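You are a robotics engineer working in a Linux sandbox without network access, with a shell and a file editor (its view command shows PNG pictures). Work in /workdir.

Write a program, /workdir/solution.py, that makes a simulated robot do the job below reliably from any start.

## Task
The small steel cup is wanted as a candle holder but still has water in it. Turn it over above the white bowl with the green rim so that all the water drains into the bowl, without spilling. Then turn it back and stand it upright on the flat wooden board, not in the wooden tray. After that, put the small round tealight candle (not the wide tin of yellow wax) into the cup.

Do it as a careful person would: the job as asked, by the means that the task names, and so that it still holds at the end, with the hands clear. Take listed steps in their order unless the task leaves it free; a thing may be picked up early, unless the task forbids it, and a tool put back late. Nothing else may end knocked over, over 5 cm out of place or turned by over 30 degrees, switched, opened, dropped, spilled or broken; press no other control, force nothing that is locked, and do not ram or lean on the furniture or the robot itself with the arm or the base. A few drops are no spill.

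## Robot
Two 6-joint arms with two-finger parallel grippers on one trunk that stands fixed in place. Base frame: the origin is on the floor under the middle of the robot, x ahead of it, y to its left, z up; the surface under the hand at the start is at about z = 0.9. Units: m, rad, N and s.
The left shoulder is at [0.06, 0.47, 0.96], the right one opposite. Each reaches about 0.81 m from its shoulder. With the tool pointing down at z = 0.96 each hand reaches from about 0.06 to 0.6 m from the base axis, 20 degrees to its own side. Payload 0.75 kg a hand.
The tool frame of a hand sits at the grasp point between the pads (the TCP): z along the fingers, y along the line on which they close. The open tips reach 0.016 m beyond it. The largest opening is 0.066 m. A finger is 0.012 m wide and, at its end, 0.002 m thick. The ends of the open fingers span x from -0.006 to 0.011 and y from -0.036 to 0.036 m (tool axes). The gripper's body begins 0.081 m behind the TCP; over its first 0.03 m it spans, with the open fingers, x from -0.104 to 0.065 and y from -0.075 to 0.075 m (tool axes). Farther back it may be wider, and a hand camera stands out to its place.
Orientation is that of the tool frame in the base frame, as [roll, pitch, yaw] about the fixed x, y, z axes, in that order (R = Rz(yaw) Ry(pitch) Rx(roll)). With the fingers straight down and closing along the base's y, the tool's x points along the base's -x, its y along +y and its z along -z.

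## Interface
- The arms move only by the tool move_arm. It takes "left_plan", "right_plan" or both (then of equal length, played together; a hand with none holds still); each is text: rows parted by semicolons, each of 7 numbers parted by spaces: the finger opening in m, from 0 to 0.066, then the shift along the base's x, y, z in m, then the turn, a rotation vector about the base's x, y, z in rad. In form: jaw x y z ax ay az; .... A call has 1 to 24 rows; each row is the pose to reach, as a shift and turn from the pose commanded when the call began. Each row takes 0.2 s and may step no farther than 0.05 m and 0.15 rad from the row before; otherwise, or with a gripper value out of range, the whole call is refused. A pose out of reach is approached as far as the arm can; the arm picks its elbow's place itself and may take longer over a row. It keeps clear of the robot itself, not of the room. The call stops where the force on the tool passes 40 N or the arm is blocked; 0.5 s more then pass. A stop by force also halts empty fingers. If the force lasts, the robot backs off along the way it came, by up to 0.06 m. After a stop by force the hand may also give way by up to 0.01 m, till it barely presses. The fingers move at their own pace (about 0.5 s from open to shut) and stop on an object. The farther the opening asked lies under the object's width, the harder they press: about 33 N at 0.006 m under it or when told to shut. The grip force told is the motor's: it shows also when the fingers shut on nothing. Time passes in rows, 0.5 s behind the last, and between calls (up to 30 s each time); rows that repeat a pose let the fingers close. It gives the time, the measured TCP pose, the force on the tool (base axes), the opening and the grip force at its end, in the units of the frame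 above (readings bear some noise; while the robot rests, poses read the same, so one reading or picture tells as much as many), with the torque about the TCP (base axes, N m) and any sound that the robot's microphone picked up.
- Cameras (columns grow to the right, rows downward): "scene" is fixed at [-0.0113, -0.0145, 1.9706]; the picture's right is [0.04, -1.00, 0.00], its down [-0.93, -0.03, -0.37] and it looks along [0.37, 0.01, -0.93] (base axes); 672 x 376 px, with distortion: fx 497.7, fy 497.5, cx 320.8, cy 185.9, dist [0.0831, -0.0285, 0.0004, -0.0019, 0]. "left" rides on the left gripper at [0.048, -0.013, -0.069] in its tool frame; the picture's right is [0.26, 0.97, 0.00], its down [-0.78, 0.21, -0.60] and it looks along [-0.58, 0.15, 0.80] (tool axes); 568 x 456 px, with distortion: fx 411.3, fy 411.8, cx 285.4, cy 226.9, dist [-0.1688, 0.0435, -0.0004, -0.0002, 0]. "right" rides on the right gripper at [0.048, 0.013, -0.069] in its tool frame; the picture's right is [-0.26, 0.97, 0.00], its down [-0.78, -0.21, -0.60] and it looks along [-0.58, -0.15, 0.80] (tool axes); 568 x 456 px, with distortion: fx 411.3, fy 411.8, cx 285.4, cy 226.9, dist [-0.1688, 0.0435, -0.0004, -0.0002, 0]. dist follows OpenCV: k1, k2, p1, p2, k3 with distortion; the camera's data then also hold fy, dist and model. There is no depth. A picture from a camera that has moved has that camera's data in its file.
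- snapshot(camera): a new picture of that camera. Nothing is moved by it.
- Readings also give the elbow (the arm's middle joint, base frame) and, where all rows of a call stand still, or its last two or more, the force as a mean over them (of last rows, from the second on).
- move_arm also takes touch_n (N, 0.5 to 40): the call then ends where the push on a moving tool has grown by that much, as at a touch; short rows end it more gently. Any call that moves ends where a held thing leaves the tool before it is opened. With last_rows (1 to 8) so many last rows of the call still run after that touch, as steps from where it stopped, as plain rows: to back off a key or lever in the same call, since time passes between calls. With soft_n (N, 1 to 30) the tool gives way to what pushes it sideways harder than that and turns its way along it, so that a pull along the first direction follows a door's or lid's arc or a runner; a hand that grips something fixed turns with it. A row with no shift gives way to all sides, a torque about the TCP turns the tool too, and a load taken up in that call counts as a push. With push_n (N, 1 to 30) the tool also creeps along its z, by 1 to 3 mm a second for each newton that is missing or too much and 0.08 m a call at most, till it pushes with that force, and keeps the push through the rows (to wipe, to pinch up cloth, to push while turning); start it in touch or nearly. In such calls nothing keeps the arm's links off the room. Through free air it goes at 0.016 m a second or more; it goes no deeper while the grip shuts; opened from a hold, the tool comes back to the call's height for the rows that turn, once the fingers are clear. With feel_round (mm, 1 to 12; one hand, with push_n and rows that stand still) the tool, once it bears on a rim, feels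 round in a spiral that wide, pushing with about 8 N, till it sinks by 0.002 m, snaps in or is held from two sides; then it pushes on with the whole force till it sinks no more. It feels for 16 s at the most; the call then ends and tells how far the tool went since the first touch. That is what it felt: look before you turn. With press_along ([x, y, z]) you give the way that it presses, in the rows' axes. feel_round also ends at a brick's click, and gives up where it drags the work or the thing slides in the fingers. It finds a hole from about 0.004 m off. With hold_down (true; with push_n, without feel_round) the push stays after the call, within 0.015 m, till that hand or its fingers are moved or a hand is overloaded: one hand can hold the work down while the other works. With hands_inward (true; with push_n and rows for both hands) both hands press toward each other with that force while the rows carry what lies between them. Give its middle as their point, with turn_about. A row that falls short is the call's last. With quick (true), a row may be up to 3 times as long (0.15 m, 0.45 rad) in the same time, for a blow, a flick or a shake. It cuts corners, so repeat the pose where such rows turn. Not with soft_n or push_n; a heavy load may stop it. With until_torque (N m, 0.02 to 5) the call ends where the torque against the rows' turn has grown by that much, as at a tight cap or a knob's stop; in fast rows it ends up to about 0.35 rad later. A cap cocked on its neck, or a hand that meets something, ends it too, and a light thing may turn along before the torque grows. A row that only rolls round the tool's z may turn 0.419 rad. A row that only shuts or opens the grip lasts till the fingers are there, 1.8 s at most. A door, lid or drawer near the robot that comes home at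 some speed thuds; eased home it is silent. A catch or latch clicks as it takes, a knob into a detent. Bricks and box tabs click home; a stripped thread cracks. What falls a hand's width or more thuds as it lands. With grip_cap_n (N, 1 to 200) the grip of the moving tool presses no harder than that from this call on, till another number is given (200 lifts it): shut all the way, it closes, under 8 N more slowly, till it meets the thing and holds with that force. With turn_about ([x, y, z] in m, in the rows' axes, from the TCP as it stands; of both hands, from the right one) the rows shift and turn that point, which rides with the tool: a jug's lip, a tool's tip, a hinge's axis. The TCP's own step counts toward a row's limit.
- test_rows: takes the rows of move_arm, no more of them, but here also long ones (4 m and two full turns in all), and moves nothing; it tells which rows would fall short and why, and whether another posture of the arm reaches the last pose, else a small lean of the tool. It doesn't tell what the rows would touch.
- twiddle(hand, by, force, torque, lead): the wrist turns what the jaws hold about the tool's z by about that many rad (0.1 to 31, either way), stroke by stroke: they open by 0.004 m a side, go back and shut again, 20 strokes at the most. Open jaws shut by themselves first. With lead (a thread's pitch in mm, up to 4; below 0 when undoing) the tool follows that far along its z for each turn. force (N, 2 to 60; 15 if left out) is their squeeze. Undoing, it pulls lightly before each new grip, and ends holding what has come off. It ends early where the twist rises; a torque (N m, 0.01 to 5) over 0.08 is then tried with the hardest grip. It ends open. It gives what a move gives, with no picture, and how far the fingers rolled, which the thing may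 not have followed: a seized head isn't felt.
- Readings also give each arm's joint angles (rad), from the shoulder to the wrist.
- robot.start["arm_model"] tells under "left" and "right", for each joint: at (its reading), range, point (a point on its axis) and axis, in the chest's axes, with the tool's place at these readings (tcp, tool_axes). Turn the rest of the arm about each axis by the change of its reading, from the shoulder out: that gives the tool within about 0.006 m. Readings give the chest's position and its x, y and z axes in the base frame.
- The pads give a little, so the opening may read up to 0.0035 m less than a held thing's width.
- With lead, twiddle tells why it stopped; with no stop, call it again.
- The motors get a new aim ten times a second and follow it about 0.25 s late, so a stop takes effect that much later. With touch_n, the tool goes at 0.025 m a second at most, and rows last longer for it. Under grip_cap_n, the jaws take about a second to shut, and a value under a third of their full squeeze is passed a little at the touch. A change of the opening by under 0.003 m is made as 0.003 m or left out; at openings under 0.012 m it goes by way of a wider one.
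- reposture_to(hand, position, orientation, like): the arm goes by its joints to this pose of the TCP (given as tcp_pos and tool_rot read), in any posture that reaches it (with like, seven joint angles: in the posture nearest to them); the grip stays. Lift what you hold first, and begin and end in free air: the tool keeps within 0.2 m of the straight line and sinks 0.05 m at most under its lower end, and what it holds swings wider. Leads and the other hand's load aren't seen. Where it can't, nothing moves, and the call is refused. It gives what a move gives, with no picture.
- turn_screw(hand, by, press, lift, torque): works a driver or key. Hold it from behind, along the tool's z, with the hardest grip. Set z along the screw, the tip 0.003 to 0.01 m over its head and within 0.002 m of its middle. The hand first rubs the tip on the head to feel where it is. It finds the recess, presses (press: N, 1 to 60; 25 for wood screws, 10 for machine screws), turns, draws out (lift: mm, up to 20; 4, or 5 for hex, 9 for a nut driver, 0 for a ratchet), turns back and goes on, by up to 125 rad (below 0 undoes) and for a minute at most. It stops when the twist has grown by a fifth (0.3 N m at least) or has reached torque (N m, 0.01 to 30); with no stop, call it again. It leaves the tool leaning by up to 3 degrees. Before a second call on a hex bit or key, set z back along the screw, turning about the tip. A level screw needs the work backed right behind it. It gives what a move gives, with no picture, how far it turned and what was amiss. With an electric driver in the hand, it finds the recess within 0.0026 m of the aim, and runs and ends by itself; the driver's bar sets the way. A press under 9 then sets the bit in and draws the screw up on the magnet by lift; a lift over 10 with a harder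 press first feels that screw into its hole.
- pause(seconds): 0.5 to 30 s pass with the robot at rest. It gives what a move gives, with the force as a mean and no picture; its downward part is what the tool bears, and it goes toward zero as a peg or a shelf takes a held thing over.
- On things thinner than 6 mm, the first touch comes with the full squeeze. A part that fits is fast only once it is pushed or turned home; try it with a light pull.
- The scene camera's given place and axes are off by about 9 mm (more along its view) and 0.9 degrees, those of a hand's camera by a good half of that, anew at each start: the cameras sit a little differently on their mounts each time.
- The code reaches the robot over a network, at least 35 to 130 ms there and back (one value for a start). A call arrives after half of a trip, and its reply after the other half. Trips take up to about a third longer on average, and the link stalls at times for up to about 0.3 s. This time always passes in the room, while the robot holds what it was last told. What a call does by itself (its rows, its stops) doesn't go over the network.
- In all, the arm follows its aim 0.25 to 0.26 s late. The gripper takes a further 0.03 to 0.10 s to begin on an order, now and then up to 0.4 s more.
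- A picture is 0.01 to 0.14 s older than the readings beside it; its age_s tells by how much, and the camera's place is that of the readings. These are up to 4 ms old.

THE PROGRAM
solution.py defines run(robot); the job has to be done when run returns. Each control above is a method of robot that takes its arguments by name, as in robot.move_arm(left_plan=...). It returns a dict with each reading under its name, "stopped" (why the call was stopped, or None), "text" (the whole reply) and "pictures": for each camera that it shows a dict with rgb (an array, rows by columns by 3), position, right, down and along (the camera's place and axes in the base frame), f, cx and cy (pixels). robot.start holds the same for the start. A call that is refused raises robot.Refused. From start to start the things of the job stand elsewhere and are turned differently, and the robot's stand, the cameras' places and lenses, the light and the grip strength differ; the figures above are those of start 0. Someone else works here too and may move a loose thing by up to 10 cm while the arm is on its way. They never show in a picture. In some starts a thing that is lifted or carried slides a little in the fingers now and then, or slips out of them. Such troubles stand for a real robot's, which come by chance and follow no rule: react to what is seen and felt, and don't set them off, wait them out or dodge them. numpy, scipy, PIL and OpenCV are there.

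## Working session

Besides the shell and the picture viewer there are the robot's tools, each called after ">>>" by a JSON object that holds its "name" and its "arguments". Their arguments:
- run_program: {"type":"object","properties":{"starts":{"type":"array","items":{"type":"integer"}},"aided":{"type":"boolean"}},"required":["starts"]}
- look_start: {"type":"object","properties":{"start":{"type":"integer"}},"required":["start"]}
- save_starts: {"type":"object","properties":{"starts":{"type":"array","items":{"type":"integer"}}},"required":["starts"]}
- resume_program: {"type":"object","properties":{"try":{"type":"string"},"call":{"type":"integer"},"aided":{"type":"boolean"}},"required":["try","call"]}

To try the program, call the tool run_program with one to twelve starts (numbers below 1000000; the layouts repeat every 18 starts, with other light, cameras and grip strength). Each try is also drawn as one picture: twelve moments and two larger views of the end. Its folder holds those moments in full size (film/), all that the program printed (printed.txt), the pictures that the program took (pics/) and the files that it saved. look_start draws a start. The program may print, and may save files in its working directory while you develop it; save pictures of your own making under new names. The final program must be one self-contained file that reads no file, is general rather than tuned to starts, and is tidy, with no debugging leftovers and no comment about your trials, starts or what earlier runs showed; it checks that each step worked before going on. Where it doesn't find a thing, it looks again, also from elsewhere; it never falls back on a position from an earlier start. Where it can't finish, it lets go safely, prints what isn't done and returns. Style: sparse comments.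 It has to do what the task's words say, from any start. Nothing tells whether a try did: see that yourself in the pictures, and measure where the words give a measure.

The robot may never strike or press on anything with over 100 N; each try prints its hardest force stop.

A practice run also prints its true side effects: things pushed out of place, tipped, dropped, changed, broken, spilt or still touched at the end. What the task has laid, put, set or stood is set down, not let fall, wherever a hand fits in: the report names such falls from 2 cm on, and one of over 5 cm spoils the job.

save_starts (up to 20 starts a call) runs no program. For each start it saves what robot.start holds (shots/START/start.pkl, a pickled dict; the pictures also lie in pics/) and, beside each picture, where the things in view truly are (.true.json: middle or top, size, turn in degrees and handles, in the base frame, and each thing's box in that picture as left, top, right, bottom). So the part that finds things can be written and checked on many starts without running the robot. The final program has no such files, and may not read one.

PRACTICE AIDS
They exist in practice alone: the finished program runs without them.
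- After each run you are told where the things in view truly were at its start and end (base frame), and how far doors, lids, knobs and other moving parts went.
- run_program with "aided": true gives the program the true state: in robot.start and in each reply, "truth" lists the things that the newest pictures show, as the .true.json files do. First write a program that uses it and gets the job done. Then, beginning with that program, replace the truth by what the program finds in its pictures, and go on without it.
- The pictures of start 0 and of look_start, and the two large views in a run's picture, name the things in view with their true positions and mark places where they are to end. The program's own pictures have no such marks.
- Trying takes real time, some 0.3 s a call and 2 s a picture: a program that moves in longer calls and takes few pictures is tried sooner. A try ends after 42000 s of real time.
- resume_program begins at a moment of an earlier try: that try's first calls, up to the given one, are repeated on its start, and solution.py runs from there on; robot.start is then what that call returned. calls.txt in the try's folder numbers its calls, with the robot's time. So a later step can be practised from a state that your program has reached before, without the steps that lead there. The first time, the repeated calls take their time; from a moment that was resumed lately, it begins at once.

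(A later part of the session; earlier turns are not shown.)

View /tmp/m0.png

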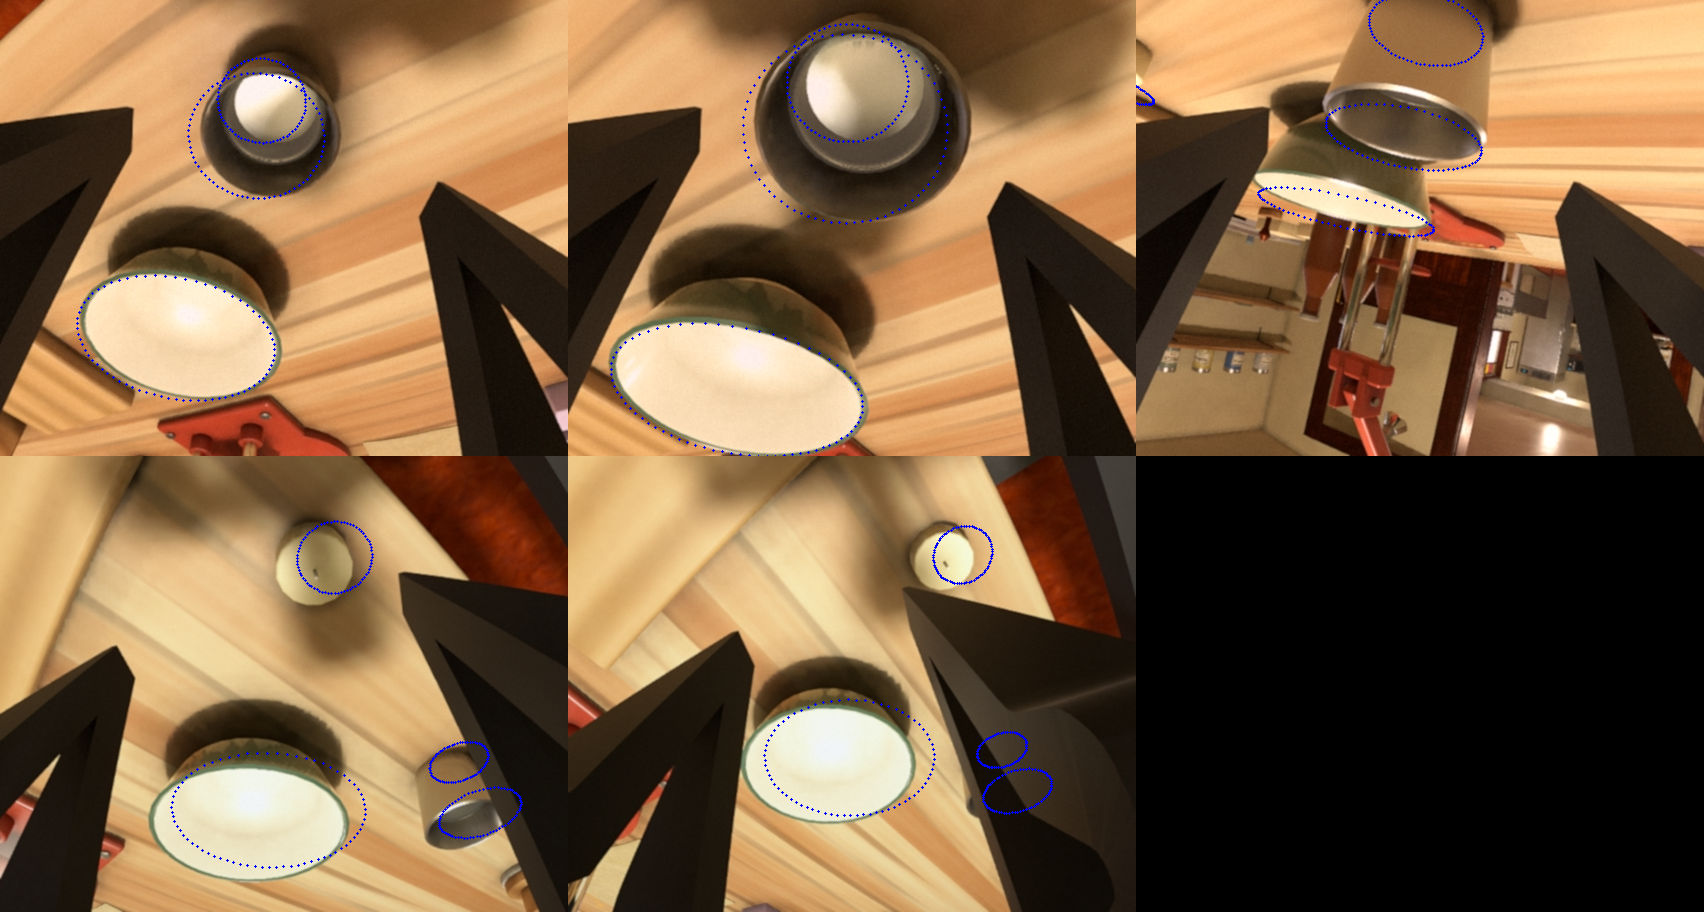

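View /tmp/m1.png

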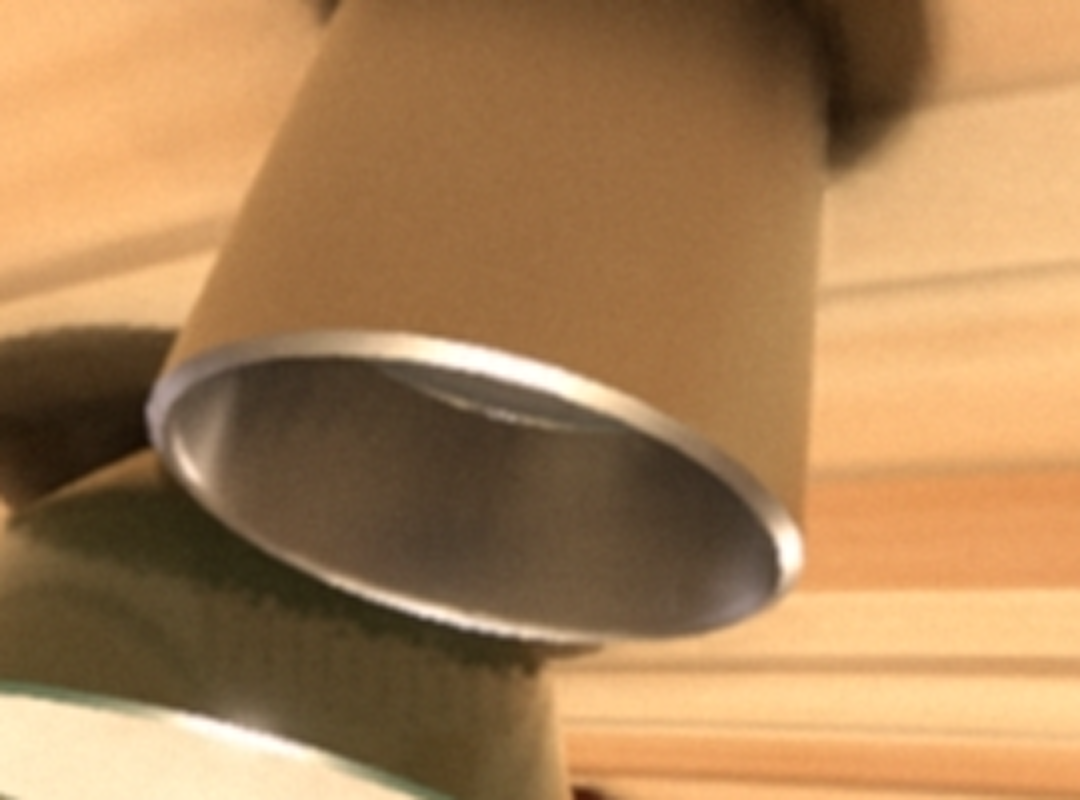

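```bash
cd /workdir; cat > solution.py <<'EOF'
import numpy as np, pickle, time
from scipy.spatial.transform import Rotation as Rot
SH={'left':np.array([0.06,0.47,0.96]),'right':np.array([0.06,-0.47,0.96])}
def radial(side,p,pitch,roll=0.0,yaw=0):
    d=np.array(p)[:2]-SH[side][:2]; az=np.arctan2(d[1],d[0])+yaw
    return (Rot.from_euler('z',az)*Rot.from_euler('y',np.pi/2+pitch)*Rot.from_euler('z',roll))
LOG=[]
class Arm:
    def __init__(s,robot,side):
        s.r=robot;s.side=side;s.jaw=0.066;s.read(robot.start)
    def read(s,o):
        s.o={k:v for k,v in o.items() if k!='pictures'}
        s.p=np.array(o[s.side+'_tcp_pos']);s.R=Rot.from_euler('xyz',o[s.side+'_tool_rot'])
    def go(s,p,R,jaw=None,**kw):
        p=np.array(p,float)
        if jaw is not None:s.jaw=jaw
        dp=p-s.p;dr=(R*s.R.inv()).as_rotvec()
        n=int(max(np.linalg.norm(dp)/0.04,np.linalg.norm(dr)/0.14))+1
        rows=[np.r_[s.jaw,dp*(i+1)/n,dr*(i+1)/n] for i in range(n)]
        plan='; '.join(' '.join('%.5f'%v for v in r) for r in rows)
        o=s.r.move_arm(**{s.side+'_plan':plan},**kw)
        s.read(o)
        print(s.side,o['clock'],'step',(dp*1000).round(1),'err',((s.p-p)*1000).round(1),'rot',np.degrees((s.R*R.inv()).as_rotvec()).round(1),'F',o[s.side+'_wrist_force'],o['stopped'])
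        return o
def run(robot):
    L=Arm(robot,'left');Rr=Arm(robot,'right')
    T={t['name']:np.array(t['centre']) for t in robot.start['truth'] if 'centre' in t}
    def snap(A,tag,cam=None):
        o=robot.snapshot(camera=cam or A.side)
        LOG.append(dict(tag=tag,side=A.side,pic=o['pictures'][cam or A.side],truth=o['truth'],read=A.o))
    for A in (L,Rr):
        p=SH[A.side]+[0.24,0,0.2]
        A.go(p,radial(A.side,p,np.pi/2),0.066); snap(A,'home')
    snap(L,'scene','scene')
    for t in LOG[-1]['truth']:
        if 'centre' in t: T[t['name']]=np.array(t['centre'])
    c=T['steel cup']; A=L
    th=np.radians(55); R=radial('left',c,th); z=R.as_matrix()[:,2]; u=np.array([z[0],z[1],0]);u/=np.linalg.norm(u)
    A.go([c[0],c[1],1.08]-0.03*u,radial('left',c,np.radians(90))); snap(A,'cup90_high')
    A.go([c[0],c[1],1.0],radial('left',c,np.radians(90))); snap(A,'cup90_low')
    A.go([c[0],c[1],1.03]-0.06*u,R); snap(A,'cup55_a')
    A.go([c[0],c[1],0.99]-0.045*u,R); snap(A,'cup55_b')
    A.go([c[0],c[1],0.975]-0.03*u,R); snap(A,'cup55_c')
    A.go([c[0],c[1],1.1]-0.06*u,R)
    p=SH[A.side]+[0.24,0,0.2]; A.go(p,radial(A.side,p,np.pi/2),0.03); snap(A,'home30')
    c=T['tealight']
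    A=Rr if np.linalg.norm((c-SH['right'])[:2])<0.55 else L
    R=radial(A.side,c,np.pi/2)
    A.go([c[0],c[1],1.04],R,0.066); snap(A,'tea_high')
    A.go([c[0],c[1],0.98],R); snap(A,'tea_mid')
    A.go([c[0],c[1],0.945],R); snap(A,'tea_low')
    A.go([c[0]+0.002,c[1],0.945],R);A.go([c[0],c[1]+0.002,0.945],R);A.go([c[0],c[1],0.947],R); snap(A,'tea_low2')
    A.go([c[0],c[1],1.04],R,0.038); snap(A,'tea_high38')
    pickle.dump(LOG,open('log.pkl','wb'))
EOF
```

```text
(no output)
```

>>> {"name": "run_program", "arguments": {"starts": [1,3,7,9,10,13,14,15], "aided": true}}

```text
start 1: the program ran to its end; ended at 23 s after 30 calls; force stops 0; side effects: none; picture: runs/003_start1/film.png
truly, at the start (base frame, m): steel cup middle [0.389, 0.182, 0.925], turned 178.0 degrees; soup bowl middle [0.545, 0.202, 0.928], turned 122.0 degrees; dry cheese board middle [0.428, -0.168, 0.91], turned -178.0 degrees; tealight middle [0.342, -0.022, 0.91], turned -142.0 degrees; market tray middle [0.449, -0.5, 0.93], turned 90.0 degrees; felt waxing pad middle [0.409, 0.37, 0.925], turned 97.0 degrees; cider bottle middle [0.66, -0.29, 0.988], turned 92.0 degrees
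truly, at the end (base frame, m): steel cup middle [0.389, 0.182, 0.925], turned 178.0 degrees; soup bowl middle [0.545, 0.202, 0.928], turned 122.0 degrees; dry cheese board middle [0.428, -0.168, 0.91], turned -178.0 degrees; tealight middle [0.342, -0.022, 0.91], turned -142.0 degrees; felt waxing pad middle [0.409, 0.37, 0.925], turned 97.0 degrees; comfrey packet middle [0.48, 0.52, 0.909], turned 86.0 degrees; soap press lever middle [0.701, 0.4, 1.113], turned to -0.0 degrees (shut 0.0, open 53.0); bottle capper lever middle [0.703, -0.12, 1.244], turned to -0.0 degrees (shut 0.0, open 53.0)
truly, parts that move: soap press lever turns from 0 (shut) to 53 (open) degrees: -0 at the start, -0 to -0 on the way, -0 at the end; bottle capper lever turns from 0 (shut) to 53 (open) degrees: -0 at the start, -0 to -0 on the way, -0 at the end
left 2.4 step [ 50.1 321.9 -42.7] err [2.  0.1 0.7] rot [-0.7  0.9 -0.1] F [11.8, -0.4, 10.8] None
right 3.3 step [-0.7  0.2  1.8] err [ 0.6 -0.3 -1.7] rot [-0.   0.4  0. ] F [-1.6, -0.3, -4.6] None
left 5.7 step [  64.4 -268.3  -80.7] err [-6.5  3.9  2.6] rot [-0.4 -0.   0.6] F [-11.6, 10.1, -6.5] None
left 7.0 step [ 29.1 -23.7 -82.6] err [ 0.7 -1.8  3.1] rot [-0.6 -0.5 -0.5] F [0.6, -2.3, 6.5] None
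left 8.6 step [-45.8  41.3  26.9] err [  3.7   0.5 -10.5] rot [ 1.5  1.3 -0. ] F [11.8, -8.8, 3.0] None
left 9.5 step [  7.5 -10.4 -29.5] err [-1.9  2.7 12.1] rot [-1.3 -1.5  0.1] F [1.5, 1.6, 7.7] None
left 10.4 step [ 13.2 -12.5 -27.1] err [-3.7  2.8 -5.9] rot [0.5 0.5 0.2] F [-9.8, 9.2, -1.2] None
left 11.9 step [-18.8  16.9 130.9] err [  6.8  -6.5 -12.1] rot [ 1.   1.1 -0.1] F [2.8, -1.5, -7.3] None
left 13.9 step [-50.7 255.   72.1] err [-3.1 -2.4 12.2] rot [-0.3 -2.2 -0.5] F [-8.7, -0.3, -11.9] None
right 17.0 step [  41.4  448.3 -118.3] err [-0.6 -2.7 -3. ] rot [ 0.2 -0.  -0.6] F [-13.9, -24.3, -11.7] None
right 18.1 step [  0.6   2.7 -57. ] err [  0.7   1.7 -18.3] rot [-1.9  1.   0.2] F [17.1, 28.2, 3.3] None
right 19.0 step [ -0.7  -1.7 -16.7] err [-1.2  0.4  0.5] rot [ 0.1 -0.1  0.3] F [15.4, 24.7, 2.1] None
right 19.9 step [ 3.2 -0.4 -0.5] err [-1.6 -0.6  1.5] rot [ 0.3 -0.2  0.2] F [-5.0, -6.0, -8.2] None
right 20.7 step [-0.4  2.6 -1.5] err [ 0.4 -1.4  9.2] rot [ 0.6 -0.1 -0. ] F [-10.1, -15.0, -7.2] None
right 21.5 step [-0.4 -0.6 -7.2] err [1.4 1.5 4.5] rot [ 0.9 -0.5 -0. ] F [8.4, 10.5, 6.2] None
right 22.8 step [-1.4 -1.5 88.5] err [-1.4  0.3  1.6] rot [-0.1  0.1 -0.1] F [-13.6, -23.7, -10.8] None

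start 3: the program ran to its end; ended at 21 s after 30 calls; force stops 0; side effects: none; picture: runs/003_start3/film.png
truly, at the start (base frame, m): steel cup middle [0.467, 0.26, 0.925], turned -101.0 degrees; soup bowl middle [0.458, 0.113, 0.928], turned 156.0 degrees; dry cheese board middle [0.417, -0.165, 0.91], turned -71.0 degrees; tealight middle [0.285, 0.027, 0.91], turned 68.0 degrees; market tray middle [0.37, -0.5, 0.93], turned 90.0 degrees; felt waxing pad middle [0.33, 0.37, 0.925], turned 97.0 degrees; open board wax tin middle [0.56, -0.73, 0.912], turned -90.0 degrees; cider bottle middle [0.66, -0.29, 0.988], turned 92.0 degrees
truly, at the end (base frame, m): steel cup middle [0.467, 0.26, 0.925], turned -101.0 degrees; soup bowl middle [0.458, 0.113, 0.928], turned 156.0 degrees; dry cheese board middle [0.417, -0.165, 0.91], turned -71.0 degrees; tealight middle [0.285, 0.027, 0.91], turned 68.0 degrees; felt waxing pad middle [0.33, 0.37, 0.925], turned 97.0 degrees; comfrey packet middle [0.48, 0.52, 0.909], turned 86.0 degrees; soap press lever middle [0.701, 0.4, 1.113], turned to -0.0 degrees (shut 0.0, open 53.0)
truly, parts that move: soap press lever turns from 0 (shut) to 53 (open) degrees: -0 at the start, -0 to -0 on the way, -0 at the end
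left 2.0 step [ 21.5 251.1 -42.9] err [-0.6 -0.8  0.3] rot [-0.5  1.2 -0.1] F [10.8, -0.1, 11.2] None
right 2.8 step [-0.7 -0.2  1.6] err [ 0.7  0.1 -1.5] rot [ 0.1  0.3 -0.2] F [-2.5, 1.2, -5.2] None
left 4.8 step [ 140.9 -195.4  -80.3] err [-3.4  5.3 -0.5] rot [-0.7 -0.3  0.5] F [-13.2, 6.7, -6.8] None
left 6.0 step [ 30.1 -19.1 -79.5] err [ 5.3 -0.9  2.2] rot [-0.1 -0.6 -0.2] F [1.9, 0.0, 6.7] None
left 7.6 step [-58.6  28.4  27.8] err [-2.9 -2.  -8.5] rot [ 1.1  1.2 -0.1] F [12.5, -5.1, 2.7] None
left 8.4 step [ 16.2  -4.9 -31.5] err [-4.   0.9 13.7] rot [-1.  -1.5 -0.2] F [0.5, -1.5, 6.5] None
left 9.2 step [ 17.3  -7.7 -28.7] err [-1.   2.  -6.2] rot [0.4 0.7 0.4] F [-10.7, 6.7, -0.2] None
left 10.6 step [-25.6  11.7 131.2] err [  8.6  -3.1 -15.7] rot [ 0.4  1.  -0.4] F [1.4, -1.3, -8.2] None
left 12.4 step [-122.3  185.6   75.7] err [-2.6 -0.1 16.5] rot [ 0.  -1.5 -0.2] F [-6.2, -0.9, -10.3] None
right 15.7 step [ -15.7  496.9 -118.5] err [-1.8 -7.6 -5.9] rot [-0.6  0.2 -0.7] F [-4.6, -11.1, -4.0] None
right 16.7 step [  1.8   7.6 -54.1] err [  1.2   1.2 -15.4] rot [-1.3  0.4  0.3] F [12.6, 30.1, 4.9] None
right 17.5 step [ -1.2  -1.2 -19.6] err [-1.  -1.9  1.1] rot [ 0.2 -0.   0.3] F [12.3, 26.6, 2.6] None
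right 18.4 step [ 3.   1.9 -1.1] err [-1.7 -0.3 10.1] rot [ 1.1 -0.2  0.2] F [-6.5, -16.1, -6.8] None
right 19.1 step [ -0.3   2.3 -10.1] err [ 0.6 -0.5  7.9] rot [ 0.7 -0.1 -0.1] F [-10.4, -24.2, -5.3] None
right 19.9 step [-0.6 -1.5 -5.9] err [-0.1  1.2  0. ] rot [-0.  -0.1 -0.3] F [-9.3, -22.0, -5.2] None
right 21.2 step [ 0.1 -1.2 93. ] err [ -0.5   0.4 -18.8] rot [-0.  -0.1 -0.5] F [-5.4, -12.6, -2.8] None

start 7: the program ran to its end; ended at 22 s after 30 calls; force stops 0; side effects: none; picture: runs/003_start7/film.png
truly, at the start (base frame, m): steel cup middle [0.323, 0.199, 0.925], turned -174.0 degrees; soup bowl middle [0.435, 0.057, 0.928], turned 127.0 degrees; dry cheese board middle [0.388, -0.193, 0.91], turned -77.0 degrees; tealight middle [0.292, 0.085, 0.91], turned 173.0 degrees; market tray middle [0.4, -0.521, 0.93], turned 90.0 degrees; felt waxing pad middle [0.36, 0.349, 0.925], turned 97.0 degrees
truly, at the end (base frame, m): steel cup middle [0.323, 0.199, 0.925], turned -174.0 degrees; soup bowl middle [0.435, 0.057, 0.928], turned 127.0 degrees; dry cheese board middle [0.388, -0.193, 0.91], turned -77.0 degrees; tealight middle [0.292, 0.085, 0.91], turned 173.0 degrees; market tray middle [0.4, -0.521, 0.93], turned 90.0 degrees; felt waxing pad middle [0.36, 0.349, 0.925], turned 97.0 degrees
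truly, parts that move: soap press lever turns from 0 (shut) to 53 (open) degrees: -0 at the start, -0 to -0 on the way, -0 at the end
left 2.2 step [ -2.1 283.6 -41.7] err [2.2 1.2 0.8] rot [-0.5  0.6  0.1] F [10.2, 0.6, 10.8] None
right 3.0 step [-0.5  0.1  1.6] err [ 0.4  0.  -1.6] rot [-0.1  0.4 -0.2] F [4.0, -0.9, 4.6] None
left 5.1 step [-1.000e-01 -2.507e+02 -8.080e+01] err [-3.8  5.5  0. ] rot [-0.4  0.   0.6] F [-8.3, 9.3, -6.5] None
left 6.3 step [ 24.7 -27.  -80. ] err [-0.3 -3.7  5. ] rot [-0.6 -0.4 -0.1] F [2.2, -1.7, 7.6] None
left 8.1 step [-41.5  46.8  25. ] err [ 0.3 -0.9 -6.1] rot [ 1.   0.5 -0.4] F [5.9, -8.4, 5.4] None
left 8.9 step [ 10.2  -9.9 -33.9] err [-1.5  1.3  8.2] rot [-0.4 -0.9  0.1] F [2.3, 0.5, 8.3] None
left 9.7 step [ 11.9 -12.1 -23.2] err [-1.7 -0.2 -2.7] rot [-0.1  0.  -0.2] F [-3.5, 0.8, 4.0] None
left 11.1 step [-19.2  21.8 127.7] err [  2.2  -2.4 -12.3] rot [ 0.9  1.  -0.1] F [0.6, -1.0, -8.8] None
left 13.3 step [ 16.6 230.3  72.3] err [-1.5  0.3 10.6] rot [-0.1 -1.4 -0.1] F [-8.5, 0.0, -11.9] None
left 16.1 step [  -6.5 -385.3 -130.6] err [ 0.7  5.3 -5. ] rot [0.4 0.  0.7] F [-9.7, 16.2, -9.4] None
left 17.1 step [ -0.7  -5.3 -55. ] err [ 0.9 -2.5  5.1] rot [-0.2 -0.2  0.1] F [1.9, -3.4, 7.4] None
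left 18.2 step [ -0.9   2.5 -40.1] err [ 0.6 -1.5  0.6] rot [-0.2 -0.2 -0.1] F [1.5, -2.9, 6.6] None
left 19.0 step [ 1.4  1.5 -0.6] err [-0.1  0.5 -2. ] rot [-0.   0.4 -0.6] F [-2.1, 2.8, 1.3] None
left 19.8 step [-1.9  1.5  2. ] err [ 1.3 -0.9 -3.1] rot [ 0.4  0.2 -0.2] F [5.3, -6.7, 4.0] None
left 20.5 step [-1.3 -1.1  5.1] err [-0.5  1.6 -5.3] rot [0.8 0.2 0.3] F [3.2, -2.9, -2.3] None
left 21.8 step [ 0.5 -1.6 98.3] err [-1.1 -1.2 -8.9] rot [1.  0.7 0.2] F [-0.9, 2.1, -9.6] None

start 9: the program ran to its end; ended at 22 s after 30 calls; force stops 0; side effects: none; picture: runs/003_start9/film.png
truly, at the start (base frame, m): steel cup middle [0.308, 0.178, 0.925], turned 100.0 degrees; soup bowl middle [0.474, 0.135, 0.928], turned 49.0 degrees; dry cheese board middle [0.347, -0.119, 0.91], turned 151.0 degrees; tealight middle [0.316, 0.105, 0.91], turned 28.0 degrees; market tray middle [0.353, -0.45, 0.93], turned 90.0 degrees; felt waxing pad middle [0.313, 0.42, 0.925], turned 97.0 degrees; open board wax tin middle [0.543, -0.68, 0.912], turned -90.0 degrees; soap press lever middle [0.701, 0.45, 1.113], turned to -0.0 degrees (shut 0.0, open 53.0); comfrey packet middle [0.48, 0.57, 0.909], turned 86.0 degrees; ink pad middle [0.633, -0.63, 0.906], turned 90.0 degrees
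truly, at the end (base frame, m): steel cup middle [0.308, 0.178, 0.925], turned 100.0 degrees; soup bowl middle [0.474, 0.135, 0.928], turned 49.0 degrees; dry cheese board middle [0.347, -0.119, 0.91], turned 151.0 degrees; tealight middle [0.316, 0.105, 0.91], turned 28.0 degrees; market tray middle [0.353, -0.45, 0.93], turned 90.0 degrees; felt waxing pad middle [0.313, 0.42, 0.925], turned 97.0 degrees; open board wax tin middle [0.543, -0.68, 0.912], turned -90.0 degrees; ink pad middle [0.633, -0.63, 0.906], turned 90.0 degrees
truly, parts that move: soap press lever turns from 0 (shut) to 53 (open) degrees: -0 at the start, -0 to -0 on the way, -0 at the end
left 1.6 step [ -5.1 182.6 -42.9] err [ 2.1 -1.9  0.6] rot [-0.2  0.9 -0. ] F [11.0, -0.2, 11.0] None
right 2.5 step [-0.6 -0.1  1.1] err [ 0.6  0.1 -1.1] rot [-0.1  0.2 -0.1] F [1.5, 1.1, 1.3] None
left 4.7 step [ -13.5 -267.2  -80.6] err [-3.3  8.1 -1.8] rot [-0.6 -0.2  0.6] F [-8.2, 9.6, -7.0] None
left 6.0 step [ 22.7 -31.  -78.2] err [-1.5 -5.3  4.7] rot [-0.7 -0.4 -0.5] F [2.2, -1.4, 5.3] None
left 7.7 step [-37.3  51.   25.3] err [ 1.5 -1.1 -5. ] rot [ 1.4  0.7 -0.2] F [6.1, -9.6, 3.7] None
left 8.6 step [  8.2 -10.3 -35. ] err [-2.2  2.3  7.1] rot [-1.1 -0.7  0.5] F [1.6, 0.5, 5.6] None
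left 9.5 step [ 11.9 -13.7 -22.1] err [-3.2  3.  -5.8] rot [0.3 0.3 0. ] F [-6.8, 7.7, -1.1] None
left 11.0 step [-16.2  19.8 130.8] err [  3.   -5.6 -12.4] rot [ 0.9  1.  -0.3] F [1.1, -1.4, -8.4] None
left 13.3 step [ 27.8 251.9  72.4] err [-3.8  0.1 10.8] rot [-0.1 -1.8 -0.4] F [-9.1, -1.1, -12.4] None
left 16.0 step [  19.8 -365.1 -130.8] err [4.8 6.4 1.3] rot [0.7 0.1 0.7] F [-10.1, 14.8, -6.2] None
left 17.1 step [ -4.8  -6.4 -61.3] err [ 3.1 -5.6  5.9] rot [-0.5 -0.5 -0.3] F [2.5, -2.0, 5.8] None
left 18.3 step [ -3.1   5.6 -40.9] err [-1.4  0.2  0.2] rot [-0.2 -0.2 -0.3] F [2.0, -2.8, 5.4] None
left 19.2 step [ 3.4 -0.2 -0.2] err [-3.1  1.6 -4.8] rot [ 0.4  0.5 -0. ] F [-9.7, 13.4, -2.9] None
left 20.0 step [1.1 0.4 4.8] err [-0.2  0.3 -4.5] rot [ 0.4  0.5 -0. ] F [-1.5, 0.1, 0.0] None
left 20.8 step [ 0.2 -2.3  6.5] err [ 1.5  2.  -4.4] rot [ 0.5  0.2 -0. ] F [-6.3, 8.6, -4.8] None
left 22.1 step [-1.5 -2.  97.4] err [  0.1  -5.9 -10.7] rot [0.8 0.5 0. ] F [-0.5, 0.7, -8.2] None

start 10: the program ran to its end; ended at 24 s after 30 calls; force stops 0; side effects: none; picture: runs/003_start10/film.png
truly, at the start (base frame, m): steel cup middle [0.298, 0.196, 0.925], turned -49.0 degrees; soup bowl middle [0.522, 0.097, 0.928], turned -114.0 degrees; dry cheese board middle [0.388, -0.161, 0.91], turned 2.0 degrees; tealight middle [0.394, 0.035, 0.91], turned -132.0 degrees; market tray middle [0.338, -0.5, 0.93], turned 90.0 degrees; felt waxing pad middle [0.298, 0.37, 0.925], turned 97.0 degrees; open board wax tin middle [0.528, -0.73, 0.912], turned -90.0 degrees
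truly, at the end (base frame, m): steel cup middle [0.298, 0.196, 0.925], turned -49.0 degrees; soup bowl middle [0.522, 0.097, 0.928], turned -114.0 degrees; dry cheese board middle [0.388, -0.161, 0.91], turned 2.0 degrees; tealight middle [0.394, 0.035, 0.91], turned -132.0 degrees; market tray middle [0.338, -0.5, 0.93], turned 90.0 degrees; felt waxing pad middle [0.298, 0.37, 0.925], turned 97.0 degrees; rough soap blank middle [0.71, 0.22, 0.915], turned 85.0 degrees; bottle capper lever middle [0.703, -0.12, 1.244], turned to -0.0 degrees (shut 0.0, open 53.0); open board wax tin middle [0.528, -0.73, 0.912], turned -90.0 degrees; cider bottle middle [0.66, -0.29, 0.988], turned 92.0 degrees; jar wiping rag middle [0.803, 0.067, 0.901], its own corners [[0.723, 0.168, 0.901], [0.702, -0.007, 0.901], [0.878, -0.03, 0.901], [0.899, 0.146, 0.901]], 100% lying open
truly, parts that move: soap press lever turns from 0 (shut) to 53 (open) degrees: -0 at the start, -0 to -0 on the way, -0 at the end; bottle capper lever turns from 0 (shut) to 53 (open) degrees: -0 at the start, -0 to -0 on the way, -0 at the end
left 2.0 step [ 12.4 262.5 -43. ] err [ 1.5  1.4 -1.3] rot [-0.7  0.8  0. ] F [11.9, 0.1, 10.0] None
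right 3.0 step [-0.8  0.7  1.6] err [ 0.8 -0.4 -1.6] rot [-0.1  0.3 -0.2] F [0.0, 0.5, -1.2] None
left 5.2 step [ -23.2 -252.8  -78.7] err [-3.9  5.   2.9] rot [-0.5 -0.3  0.6] F [-7.3, 9.1, -5.4] None
left 6.6 step [ 23.6 -27.6 -82.9] err [ 1.1 -3.5  3.5] rot [-0.6 -0.4 -0.4] F [0.7, 0.2, 5.3] None
left 8.4 step [-40.4  48.8  26.5] err [-0.2 -1.2 -7.8] rot [ 1.5  0.7 -0.2] F [8.3, -9.4, 4.6] None
left 9.3 step [ 10.  -10.1 -32.2] err [-3.7  2.9  8.2] rot [-1.1 -0.9  0.1] F [0.3, 0.7, 6.2] None
left 10.3 step [ 13.5 -14.3 -23.2] err [-2.3  2.9 -5.1] rot [ 0.4  0.3 -0. ] F [-8.0, 7.5, -0.3] None
left 11.8 step [-17.3  19.8 130.1] err [ 5.7 -5.8 -7.7] rot [ 0.7  0.7 -0.2] F [2.1, -2.9, -8.1] None
left 14.1 step [ 35.6 234.5  67.7] err [-2.4 -0.8 10.5] rot [-0.3 -1.7 -0.2] F [-7.8, 0.3, -10.7] None
left 17.4 step [  96.4 -434.2 -130.5] err [-1.1 16.8  0.7] rot [ 0.4 -0.2  2.5] F [-12.1, 15.3, -6.2] None
left 18.6 step [  1.1 -16.8 -60.7] err [  1.5   1.9 -21.1] rot [ 2.2  1.4 -0. ] F [22.0, -28.2, 4.8] None
left 19.6 step [ -1.5  -1.9 -13.9] err [-0.7  0.7  0.6] rot [ 0.   0.2 -0.1] F [20.3, -24.2, 3.1] None
left 20.5 step [ 2.7 -0.7 -0.6] err [-2.3  0.3  1.3] rot [-0.2  0.1 -0.1] F [-2.6, 2.4, -7.0] None
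left 21.4 step [ 0.3  1.7 -1.3] err [-0.3 -1.9 -1.3] rot [-0.2  0.1 -0.1] F [16.7, -23.9, 3.8] None
left 22.4 step [ 0.3 -0.1  3.3] err [0.7 0.7 0.3] rot [-0.1 -0.3  0.3] F [14.1, -20.3, 2.5] None
left 24.2 step [-0.7 -0.7 92.7] err [ 0.7  1.7 -5.8] rot [-1.4 -1.5  0. ] F [-5.2, 6.5, -1.0] None

start 13: the program ran to its end; ended at 22 s after 30 calls; force stops 0; side effects: none; picture: runs/003_start13/film.png
truly, at the start (base frame, m): steel cup middle [0.343, 0.225, 0.925], turned 28.0 degrees; soup bowl middle [0.567, 0.175, 0.928], turned -46.0 degrees; dry cheese board middle [0.401, -0.212, 0.91], turned 164.0 degrees; tealight middle [0.305, -0.049, 0.91], turned -3.0 degrees; market tray middle [0.4, -0.53, 0.93], turned 90.0 degrees; felt waxing pad middle [0.36, 0.34, 0.925], turned 97.0 degrees
truly, at the end (base frame, m): steel cup middle [0.343, 0.225, 0.925], turned 28.0 degrees; soup bowl middle [0.567, 0.175, 0.928], turned -46.0 degrees; dry cheese board middle [0.401, -0.212, 0.91], turned 164.0 degrees; tealight middle [0.305, -0.049, 0.91], turned -3.0 degrees; felt waxing pad middle [0.36, 0.34, 0.925], turned 97.0 degrees; comfrey packet middle [0.48, 0.57, 0.909], turned 86.0 degrees; soap press lever middle [0.701, 0.45, 1.113], turned to -0.0 degrees (shut 0.0, open 53.0); cider bottle middle [0.66, -0.24, 0.988], turned 92.0 degrees
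truly, parts that move: soap press lever turns from 0 (shut) to 53 (open) degrees: -0 at the start, -0 to -0 on the way, -0 at the end
left 2.0 step [ 23.  248.4 -42.6] err [ 2.3 -0.4 -0.2] rot [-0.4  0.7 -0.1] F [8.8, -0.1, 9.0] None
right 2.8 step [-0.2  0.1  2. ] err [ 0.2 -0.3 -2. ] rot [-0.1  0.4 -0.2] F [-2.2, -0.6, -4.7] None
left 4.8 step [  18.  -225.   -79.8] err [-6.8 10.1 -0.2] rot [-0.4  0.1  0.7] F [-8.2, 8.3, -5.9] None
left 6.0 step [ 29.5 -29.7 -79.8] err [ 4.7 -6.9  5.9] rot [-0.5 -0.3 -0.2] F [1.5, -0.3, 5.3] None
left 7.7 step [-50.1  46.2  24.1] err [-0.7 -2.5 -7.4] rot [ 1.1  0.6 -0.1] F [7.7, -5.2, 3.9] None
left 8.5 step [ 12.1  -7.3 -32.6] err [-4.3  0.4  7.8] rot [-0.9 -1.1 -0.3] F [-0.1, -1.2, 6.5] None
left 9.4 step [ 15.6 -10.3 -22.8] err [-2.9  2.7 -6.4] rot [0.3 0.5 0.1] F [-7.7, 4.0, -1.0] None
left 10.9 step [-19.8  17.  131.4] err [ 6.4 -4.5 -5.1] rot [0.8 0.9 0.2] F [0.4, -1.9, -6.5] None
left 12.9 step [ -4.  210.2  65.1] err [-3.9  2.4  8.5] rot [-0.2 -1.8 -0.4] F [-7.7, -0.3, -10.8] None
right 15.8 step [   4.8  421.3 -118. ] err [-3.8 -2.7  0.3] rot [ 0.1 -0.  -0.2] F [-11.7, -19.9, -10.6] None
right 16.8 step [  3.8   2.7 -60.3] err [-0.7  3.   6.2] rot [ 0.6 -0.3  0.2] F [1.6, 3.3, 6.1] None
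right 17.9 step [  0.7  -3.  -41.2] err [0.9 0.6 0. ] rot [0.  0.  0.3] F [1.4, 3.3, 6.2] None
right 18.7 step [ 1.1 -0.6  0. ] err [-0.2  0.  -0.9] rot [0.  0.  0.3] F [-0.9, 0.1, 4.6] None
right 19.5 step [-1.8  2.   0.9] err [ 2.2 -2.3 -3.1] rot [-0.4 -0.  -0.2] F [-5.4, -10.3, -0.3] None
right 20.4 step [-2.2  0.3  5.1] err [ 0.1 -1.2 -5.3] rot [-0.8  0.4 -0.2] F [-5.1, -10.7, -3.6] None
right 21.7 step [-0.1  1.2 98.3] err [ 0.9  3.  -8.3] rot [-0.3  0.5 -0.1] F [-6.8, -13.0, -9.5] None

start 14: the program ran to its end; ended at 21 s after 30 calls; force stops 0; side effects: none; picture: runs/003_start14/film.png
truly, at the start (base frame, m): steel cup middle [0.565, 0.328, 0.925], turned 89.0 degrees; soup bowl middle [0.546, 0.123, 0.928], turned 154.0 degrees; dry cheese board middle [0.403, -0.109, 0.91], turned -150.0 degrees; tealight middle [0.29, 0.107, 0.91], turned -70.0 degrees; market tray middle [0.437, -0.45, 0.93], turned 90.0 degrees; felt waxing pad middle [0.397, 0.42, 0.925], turned 97.0 degrees; soap press lever middle [0.701, 0.45, 1.113], turned to -0.0 degrees (shut 0.0, open 53.0); comfrey packet middle [0.48, 0.57, 0.909], turned 86.0 degrees
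truly, at the end (base frame, m): steel cup middle [0.565, 0.328, 0.925], turned 89.0 degrees; soup bowl middle [0.546, 0.123, 0.928], turned 154.0 degrees; dry cheese board middle [0.403, -0.109, 0.91], turned -150.0 degrees; tealight middle [0.29, 0.107, 0.91], turned -70.0 degrees; market tray middle [0.437, -0.45, 0.93], turned 90.0 degrees; felt waxing pad middle [0.397, 0.42, 0.925], turned 97.0 degrees
truly, parts that move: soap press lever turns from 0 (shut) to 53 (open) degrees: -0 at the start, -0 to -0 on the way, -0 at the end
left 1.6 step [ -2.8 181.  -42.3] err [ 2.4 -0.1  0.5] rot [-0.3  0.5  0.1] F [12.0, -0.3, 12.0] None
right 2.4 step [0.  0.3 1.2] err [ 0.   0.  -1.2] rot [ 0.   0.3 -0.1] F [0.2, 0.2, -0.8] None
left 4.7 step [ 233.7 -133.8  -80.5] err [-5.3  3.6 -1.9] rot [-0.3 -0.2  0.4] F [-26.7, 8.0, -14.1] None
left 5.9 step [ 34.2 -11.7 -78.1] err [-0.6 -0.5  2.1] rot [ 0.1  0.1 -0.1] F [-9.1, 3.6, -0.2] None
left 7.5 step [-57.2  16.7  27.9] err [  3.7  -2.  -11.1] rot [ 0.7  1.4 -0.3] F [15.8, -5.9, 4.0] None
left 8.4 step [ 10.8  -2.  -28.9] err [-3.2  0.  14.4] rot [-0.4 -2.   0. ] F [2.8, -1.4, 7.3] None
left 9.2 step [ 17.6  -4.1 -29.4] err [-5.1  1.5 -7.5] rot [ 0.1  1.1 -0.1] F [-14.1, 3.7, -1.1] None
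left 10.6 step [-23.8   6.6 132.5] err [  8.8  -2.1 -15.2] rot [ 0.3  1.4 -0.1] F [-1.3, 0.7, -9.4] None
left 12.6 step [-216.   127.9   75.2] err [ 2.7 -1.7 13. ] rot [ 0.2 -1.3 -0. ] F [0.1, -0.5, -9.1] None
left 15.2 step [ -12.7 -361.3 -133. ] err [-5.7  8.3  4.3] rot [-0.4  0.   0.9] F [-7.8, 14.7, -7.1] None
left 16.2 step [  5.7  -8.3 -64.3] err [ 0.7 -5.2  5. ] rot [-0.9 -0.5 -0.3] F [2.2, -3.4, 6.9] None
left 17.3 step [ -0.7   5.2 -40. ] err [-1.1 -0.7 -0.4] rot [ 0.2 -0.1 -0.5] F [1.1, -4.2, 7.1] None
left 18.1 step [3.1 0.7 0.4] err [ 0.4  0.9 -1.8] rot [-0.  -0.1 -0.1] F [0.4, -2.3, 5.1] None
left 18.9 step [-2.4  1.1  1.8] err [ 1.7 -0.1 -3. ] rot [ 0.2  0.  -0.1] F [4.8, -7.7, 5.4] None
left 19.6 step [-1.7 -1.9  5. ] err [-1.4  2.2 -5.1] rot [ 0.6  0.3 -0.1] F [-4.1, 9.1, -5.5] None
left 20.8 step [ 1.4 -2.2 98.1] err [  1.2  -2.7 -12. ] rot [1.1 0.9 0.3] F [-0.5, 2.8, -9.6] None

start 15: the program ran to its end; ended at 23 s after 30 calls; force stops 0; side effects: none; picture: runs/003_start15/film.png
truly, at the start (base frame, m): steel cup middle [0.374, 0.18, 0.925], turned -57.0 degrees; soup bowl middle [0.583, 0.073, 0.928], turned -146.0 degrees; dry cheese board middle [0.404, -0.186, 0.91], turned -26.0 degrees; tealight middle [0.397, -0.011, 0.91], turned -72.0 degrees; market tray middle [0.433, -0.55, 0.93], turned 90.0 degrees; felt waxing pad middle [0.393, 0.32, 0.925], turned 97.0 degrees; cider bottle middle [0.66, -0.34, 0.988], turned 92.0 degrees
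truly, at the end (base frame, m): steel cup middle [0.374, 0.18, 0.925], turned -57.0 degrees; soup bowl middle [0.583, 0.073, 0.928], turned -146.0 degrees; dry cheese board middle [0.404, -0.186, 0.91], turned -26.0 degrees; tealight middle [0.397, -0.011, 0.91], turned -72.0 degrees; market tray middle [0.433, -0.55, 0.93], turned 90.0 degrees; felt waxing pad middle [0.393, 0.32, 0.925], turned 97.0 degrees; rough soap blank middle [0.71, 0.17, 0.915], turned 85.0 degrees; jar wiping rag middle [0.803, 0.017, 0.901], its own corners [[0.723, 0.118, 0.901], [0.702, -0.057, 0.901], [0.878, -0.08, 0.901], [0.899, 0.096, 0.901]], 100% lying open; rough soap blank middle [0.78, 0.17, 0.915], turned 97.0 degrees; cider bottle middle [0.66, -0.34, 0.988], turned 92.0 degrees
truly, parts that move: soap press lever turns from 0 (shut) to 53 (open) degrees: -0 at the start, -0 to -0 on the way, -0 at the end; bottle capper lever turns from 0 (shut) to 53 (open) degrees: -0 at the start, -0 to -0 on the way, -0 at the end
left 2.4 step [ 51.  321.8 -41.6] err [-0.2  0.8  0.8] rot [-0.7  0.9  0. ] F [9.8, -0.1, 11.4] None
right 3.3 step [-0.6 -0.1  1.6] err [ 0.6  0.2 -1.7] rot [0.  0.3 0.2] F [-1.3, 0.8, -2.5] None
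left 5.7 step [  52.2 -270.4  -80.8] err [-5.3  4.8  0.6] rot [-0.2  0.4  0.4] F [-11.0, 10.4, -8.7] None
left 7.0 step [ 27.3 -25.2 -80.6] err [ 3.4 -3.1  4.9] rot [-0.7 -0.8 -0.5] F [2.5, -2.9, 7.8] None
left 8.7 step [-47.5  43.8  25.1] err [ 2.  -1.1 -8.3] rot [ 1.   1.  -0.1] F [8.6, -9.2, 3.6] None
left 9.6 step [  9.   -9.1 -31.7] err [-1.   2.   9.9] rot [-1.1 -1.1  0.5] F [2.3, 0.1, 7.3] None
left 10.4 step [ 12.1 -12.1 -24.9] err [-4.2  3.7 -7.9] rot [ 0.8  0.6 -0. ] F [-7.8, 9.1, -1.3] None
left 11.9 step [-17.9  16.6 132.9] err [  6.4  -5.7 -11.4] rot [0.7 0.6 0.1] F [0.7, 1.3, -9.2] None
left 13.9 step [-36.3 255.   71.4] err [-2.5 -2.9 13.3] rot [-0.3 -2.  -0.5] F [-8.5, -0.4, -12.8] None
left 17.1 step [  99.5 -478.1 -133.3] err [-11.9  66.3  13.3] rot [0.9 0.4 7.7] F [-5.0, 6.5, -1.2] None
left 17.9 step [ 11.9 -66.3 -73.3] err [-11.4  61.1  70.7] rot [ 0.1 -0.2  6.8] F [-1.5, 1.0, 3.6] None
left 19.2 step [  11.4  -61.1 -105.7] err [-8.2 24.2 26.6] rot [1.1 0.7 2.3] F [-5.8, 8.5, 0.6] None
left 20.1 step [ 10.2 -24.2 -26.6] err [-8.9 22.3 24.6] rot [0.8 0.5 2.1] F [-2.9, 5.7, 0.7] None
left 20.9 step [  6.9 -20.3 -24.6] err [-5.1 14.7 19.7] rot [-0.1 -0.1  1.3] F [-1.9, 2.0, 2.8] None
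left 21.7 step [  5.1 -16.7 -17.7] err [-4.9 15.3 15.8] rot [-0.2 -0.2  1.3] F [-0.9, 1.3, 4.1] None
left 23.1 step [  4.9 -15.3  77.2] err [ -5.7  14.8 -79. ] rot [-0.2  0.1  0.9] F [0.8, -0.6, 2.0] None
```

```bash
cd /workdir; cat > dev/logmont.py <<'EOF'
import sys,cv2,numpy as np,pickle
out=sys.argv[1]; sc=float(sys.argv[2]); tags=sys.argv[3].split(','); runs=sys.argv[4:]
rows=[]
for r in runs:
    L=pickle.load(open(r+'/log.pkl','rb')); row=[]
    for t in tags:
        e=[x for x in L if x['tag']==t]
        im=e[0]['pic']['rgb'][:,:,::-1].copy() if e else np.zeros((456,568,3),np.uint8)
        im=cv2.resize(im,(int(568*sc),int(456*sc)),interpolation=cv2.INTER_AREA)
        cv2.putText(im,r.split('start')[-1]+' '+t,(4,im.shape[0]-6),0,0.45,(0,255,255),1); row.append(im)
    rows.append(np.hstack(row))
cv2.imwrite(out,np.vstack(rows))
EOF
python3 dev/logmont.py /tmp/m0.png 0.45 cup90_high,cup90_low,cup55_a,cup55_b,cup55_c,tea_mid,tea_low runs/003_start{1,3,7,9,10,14}
```

```text
(no output)
```

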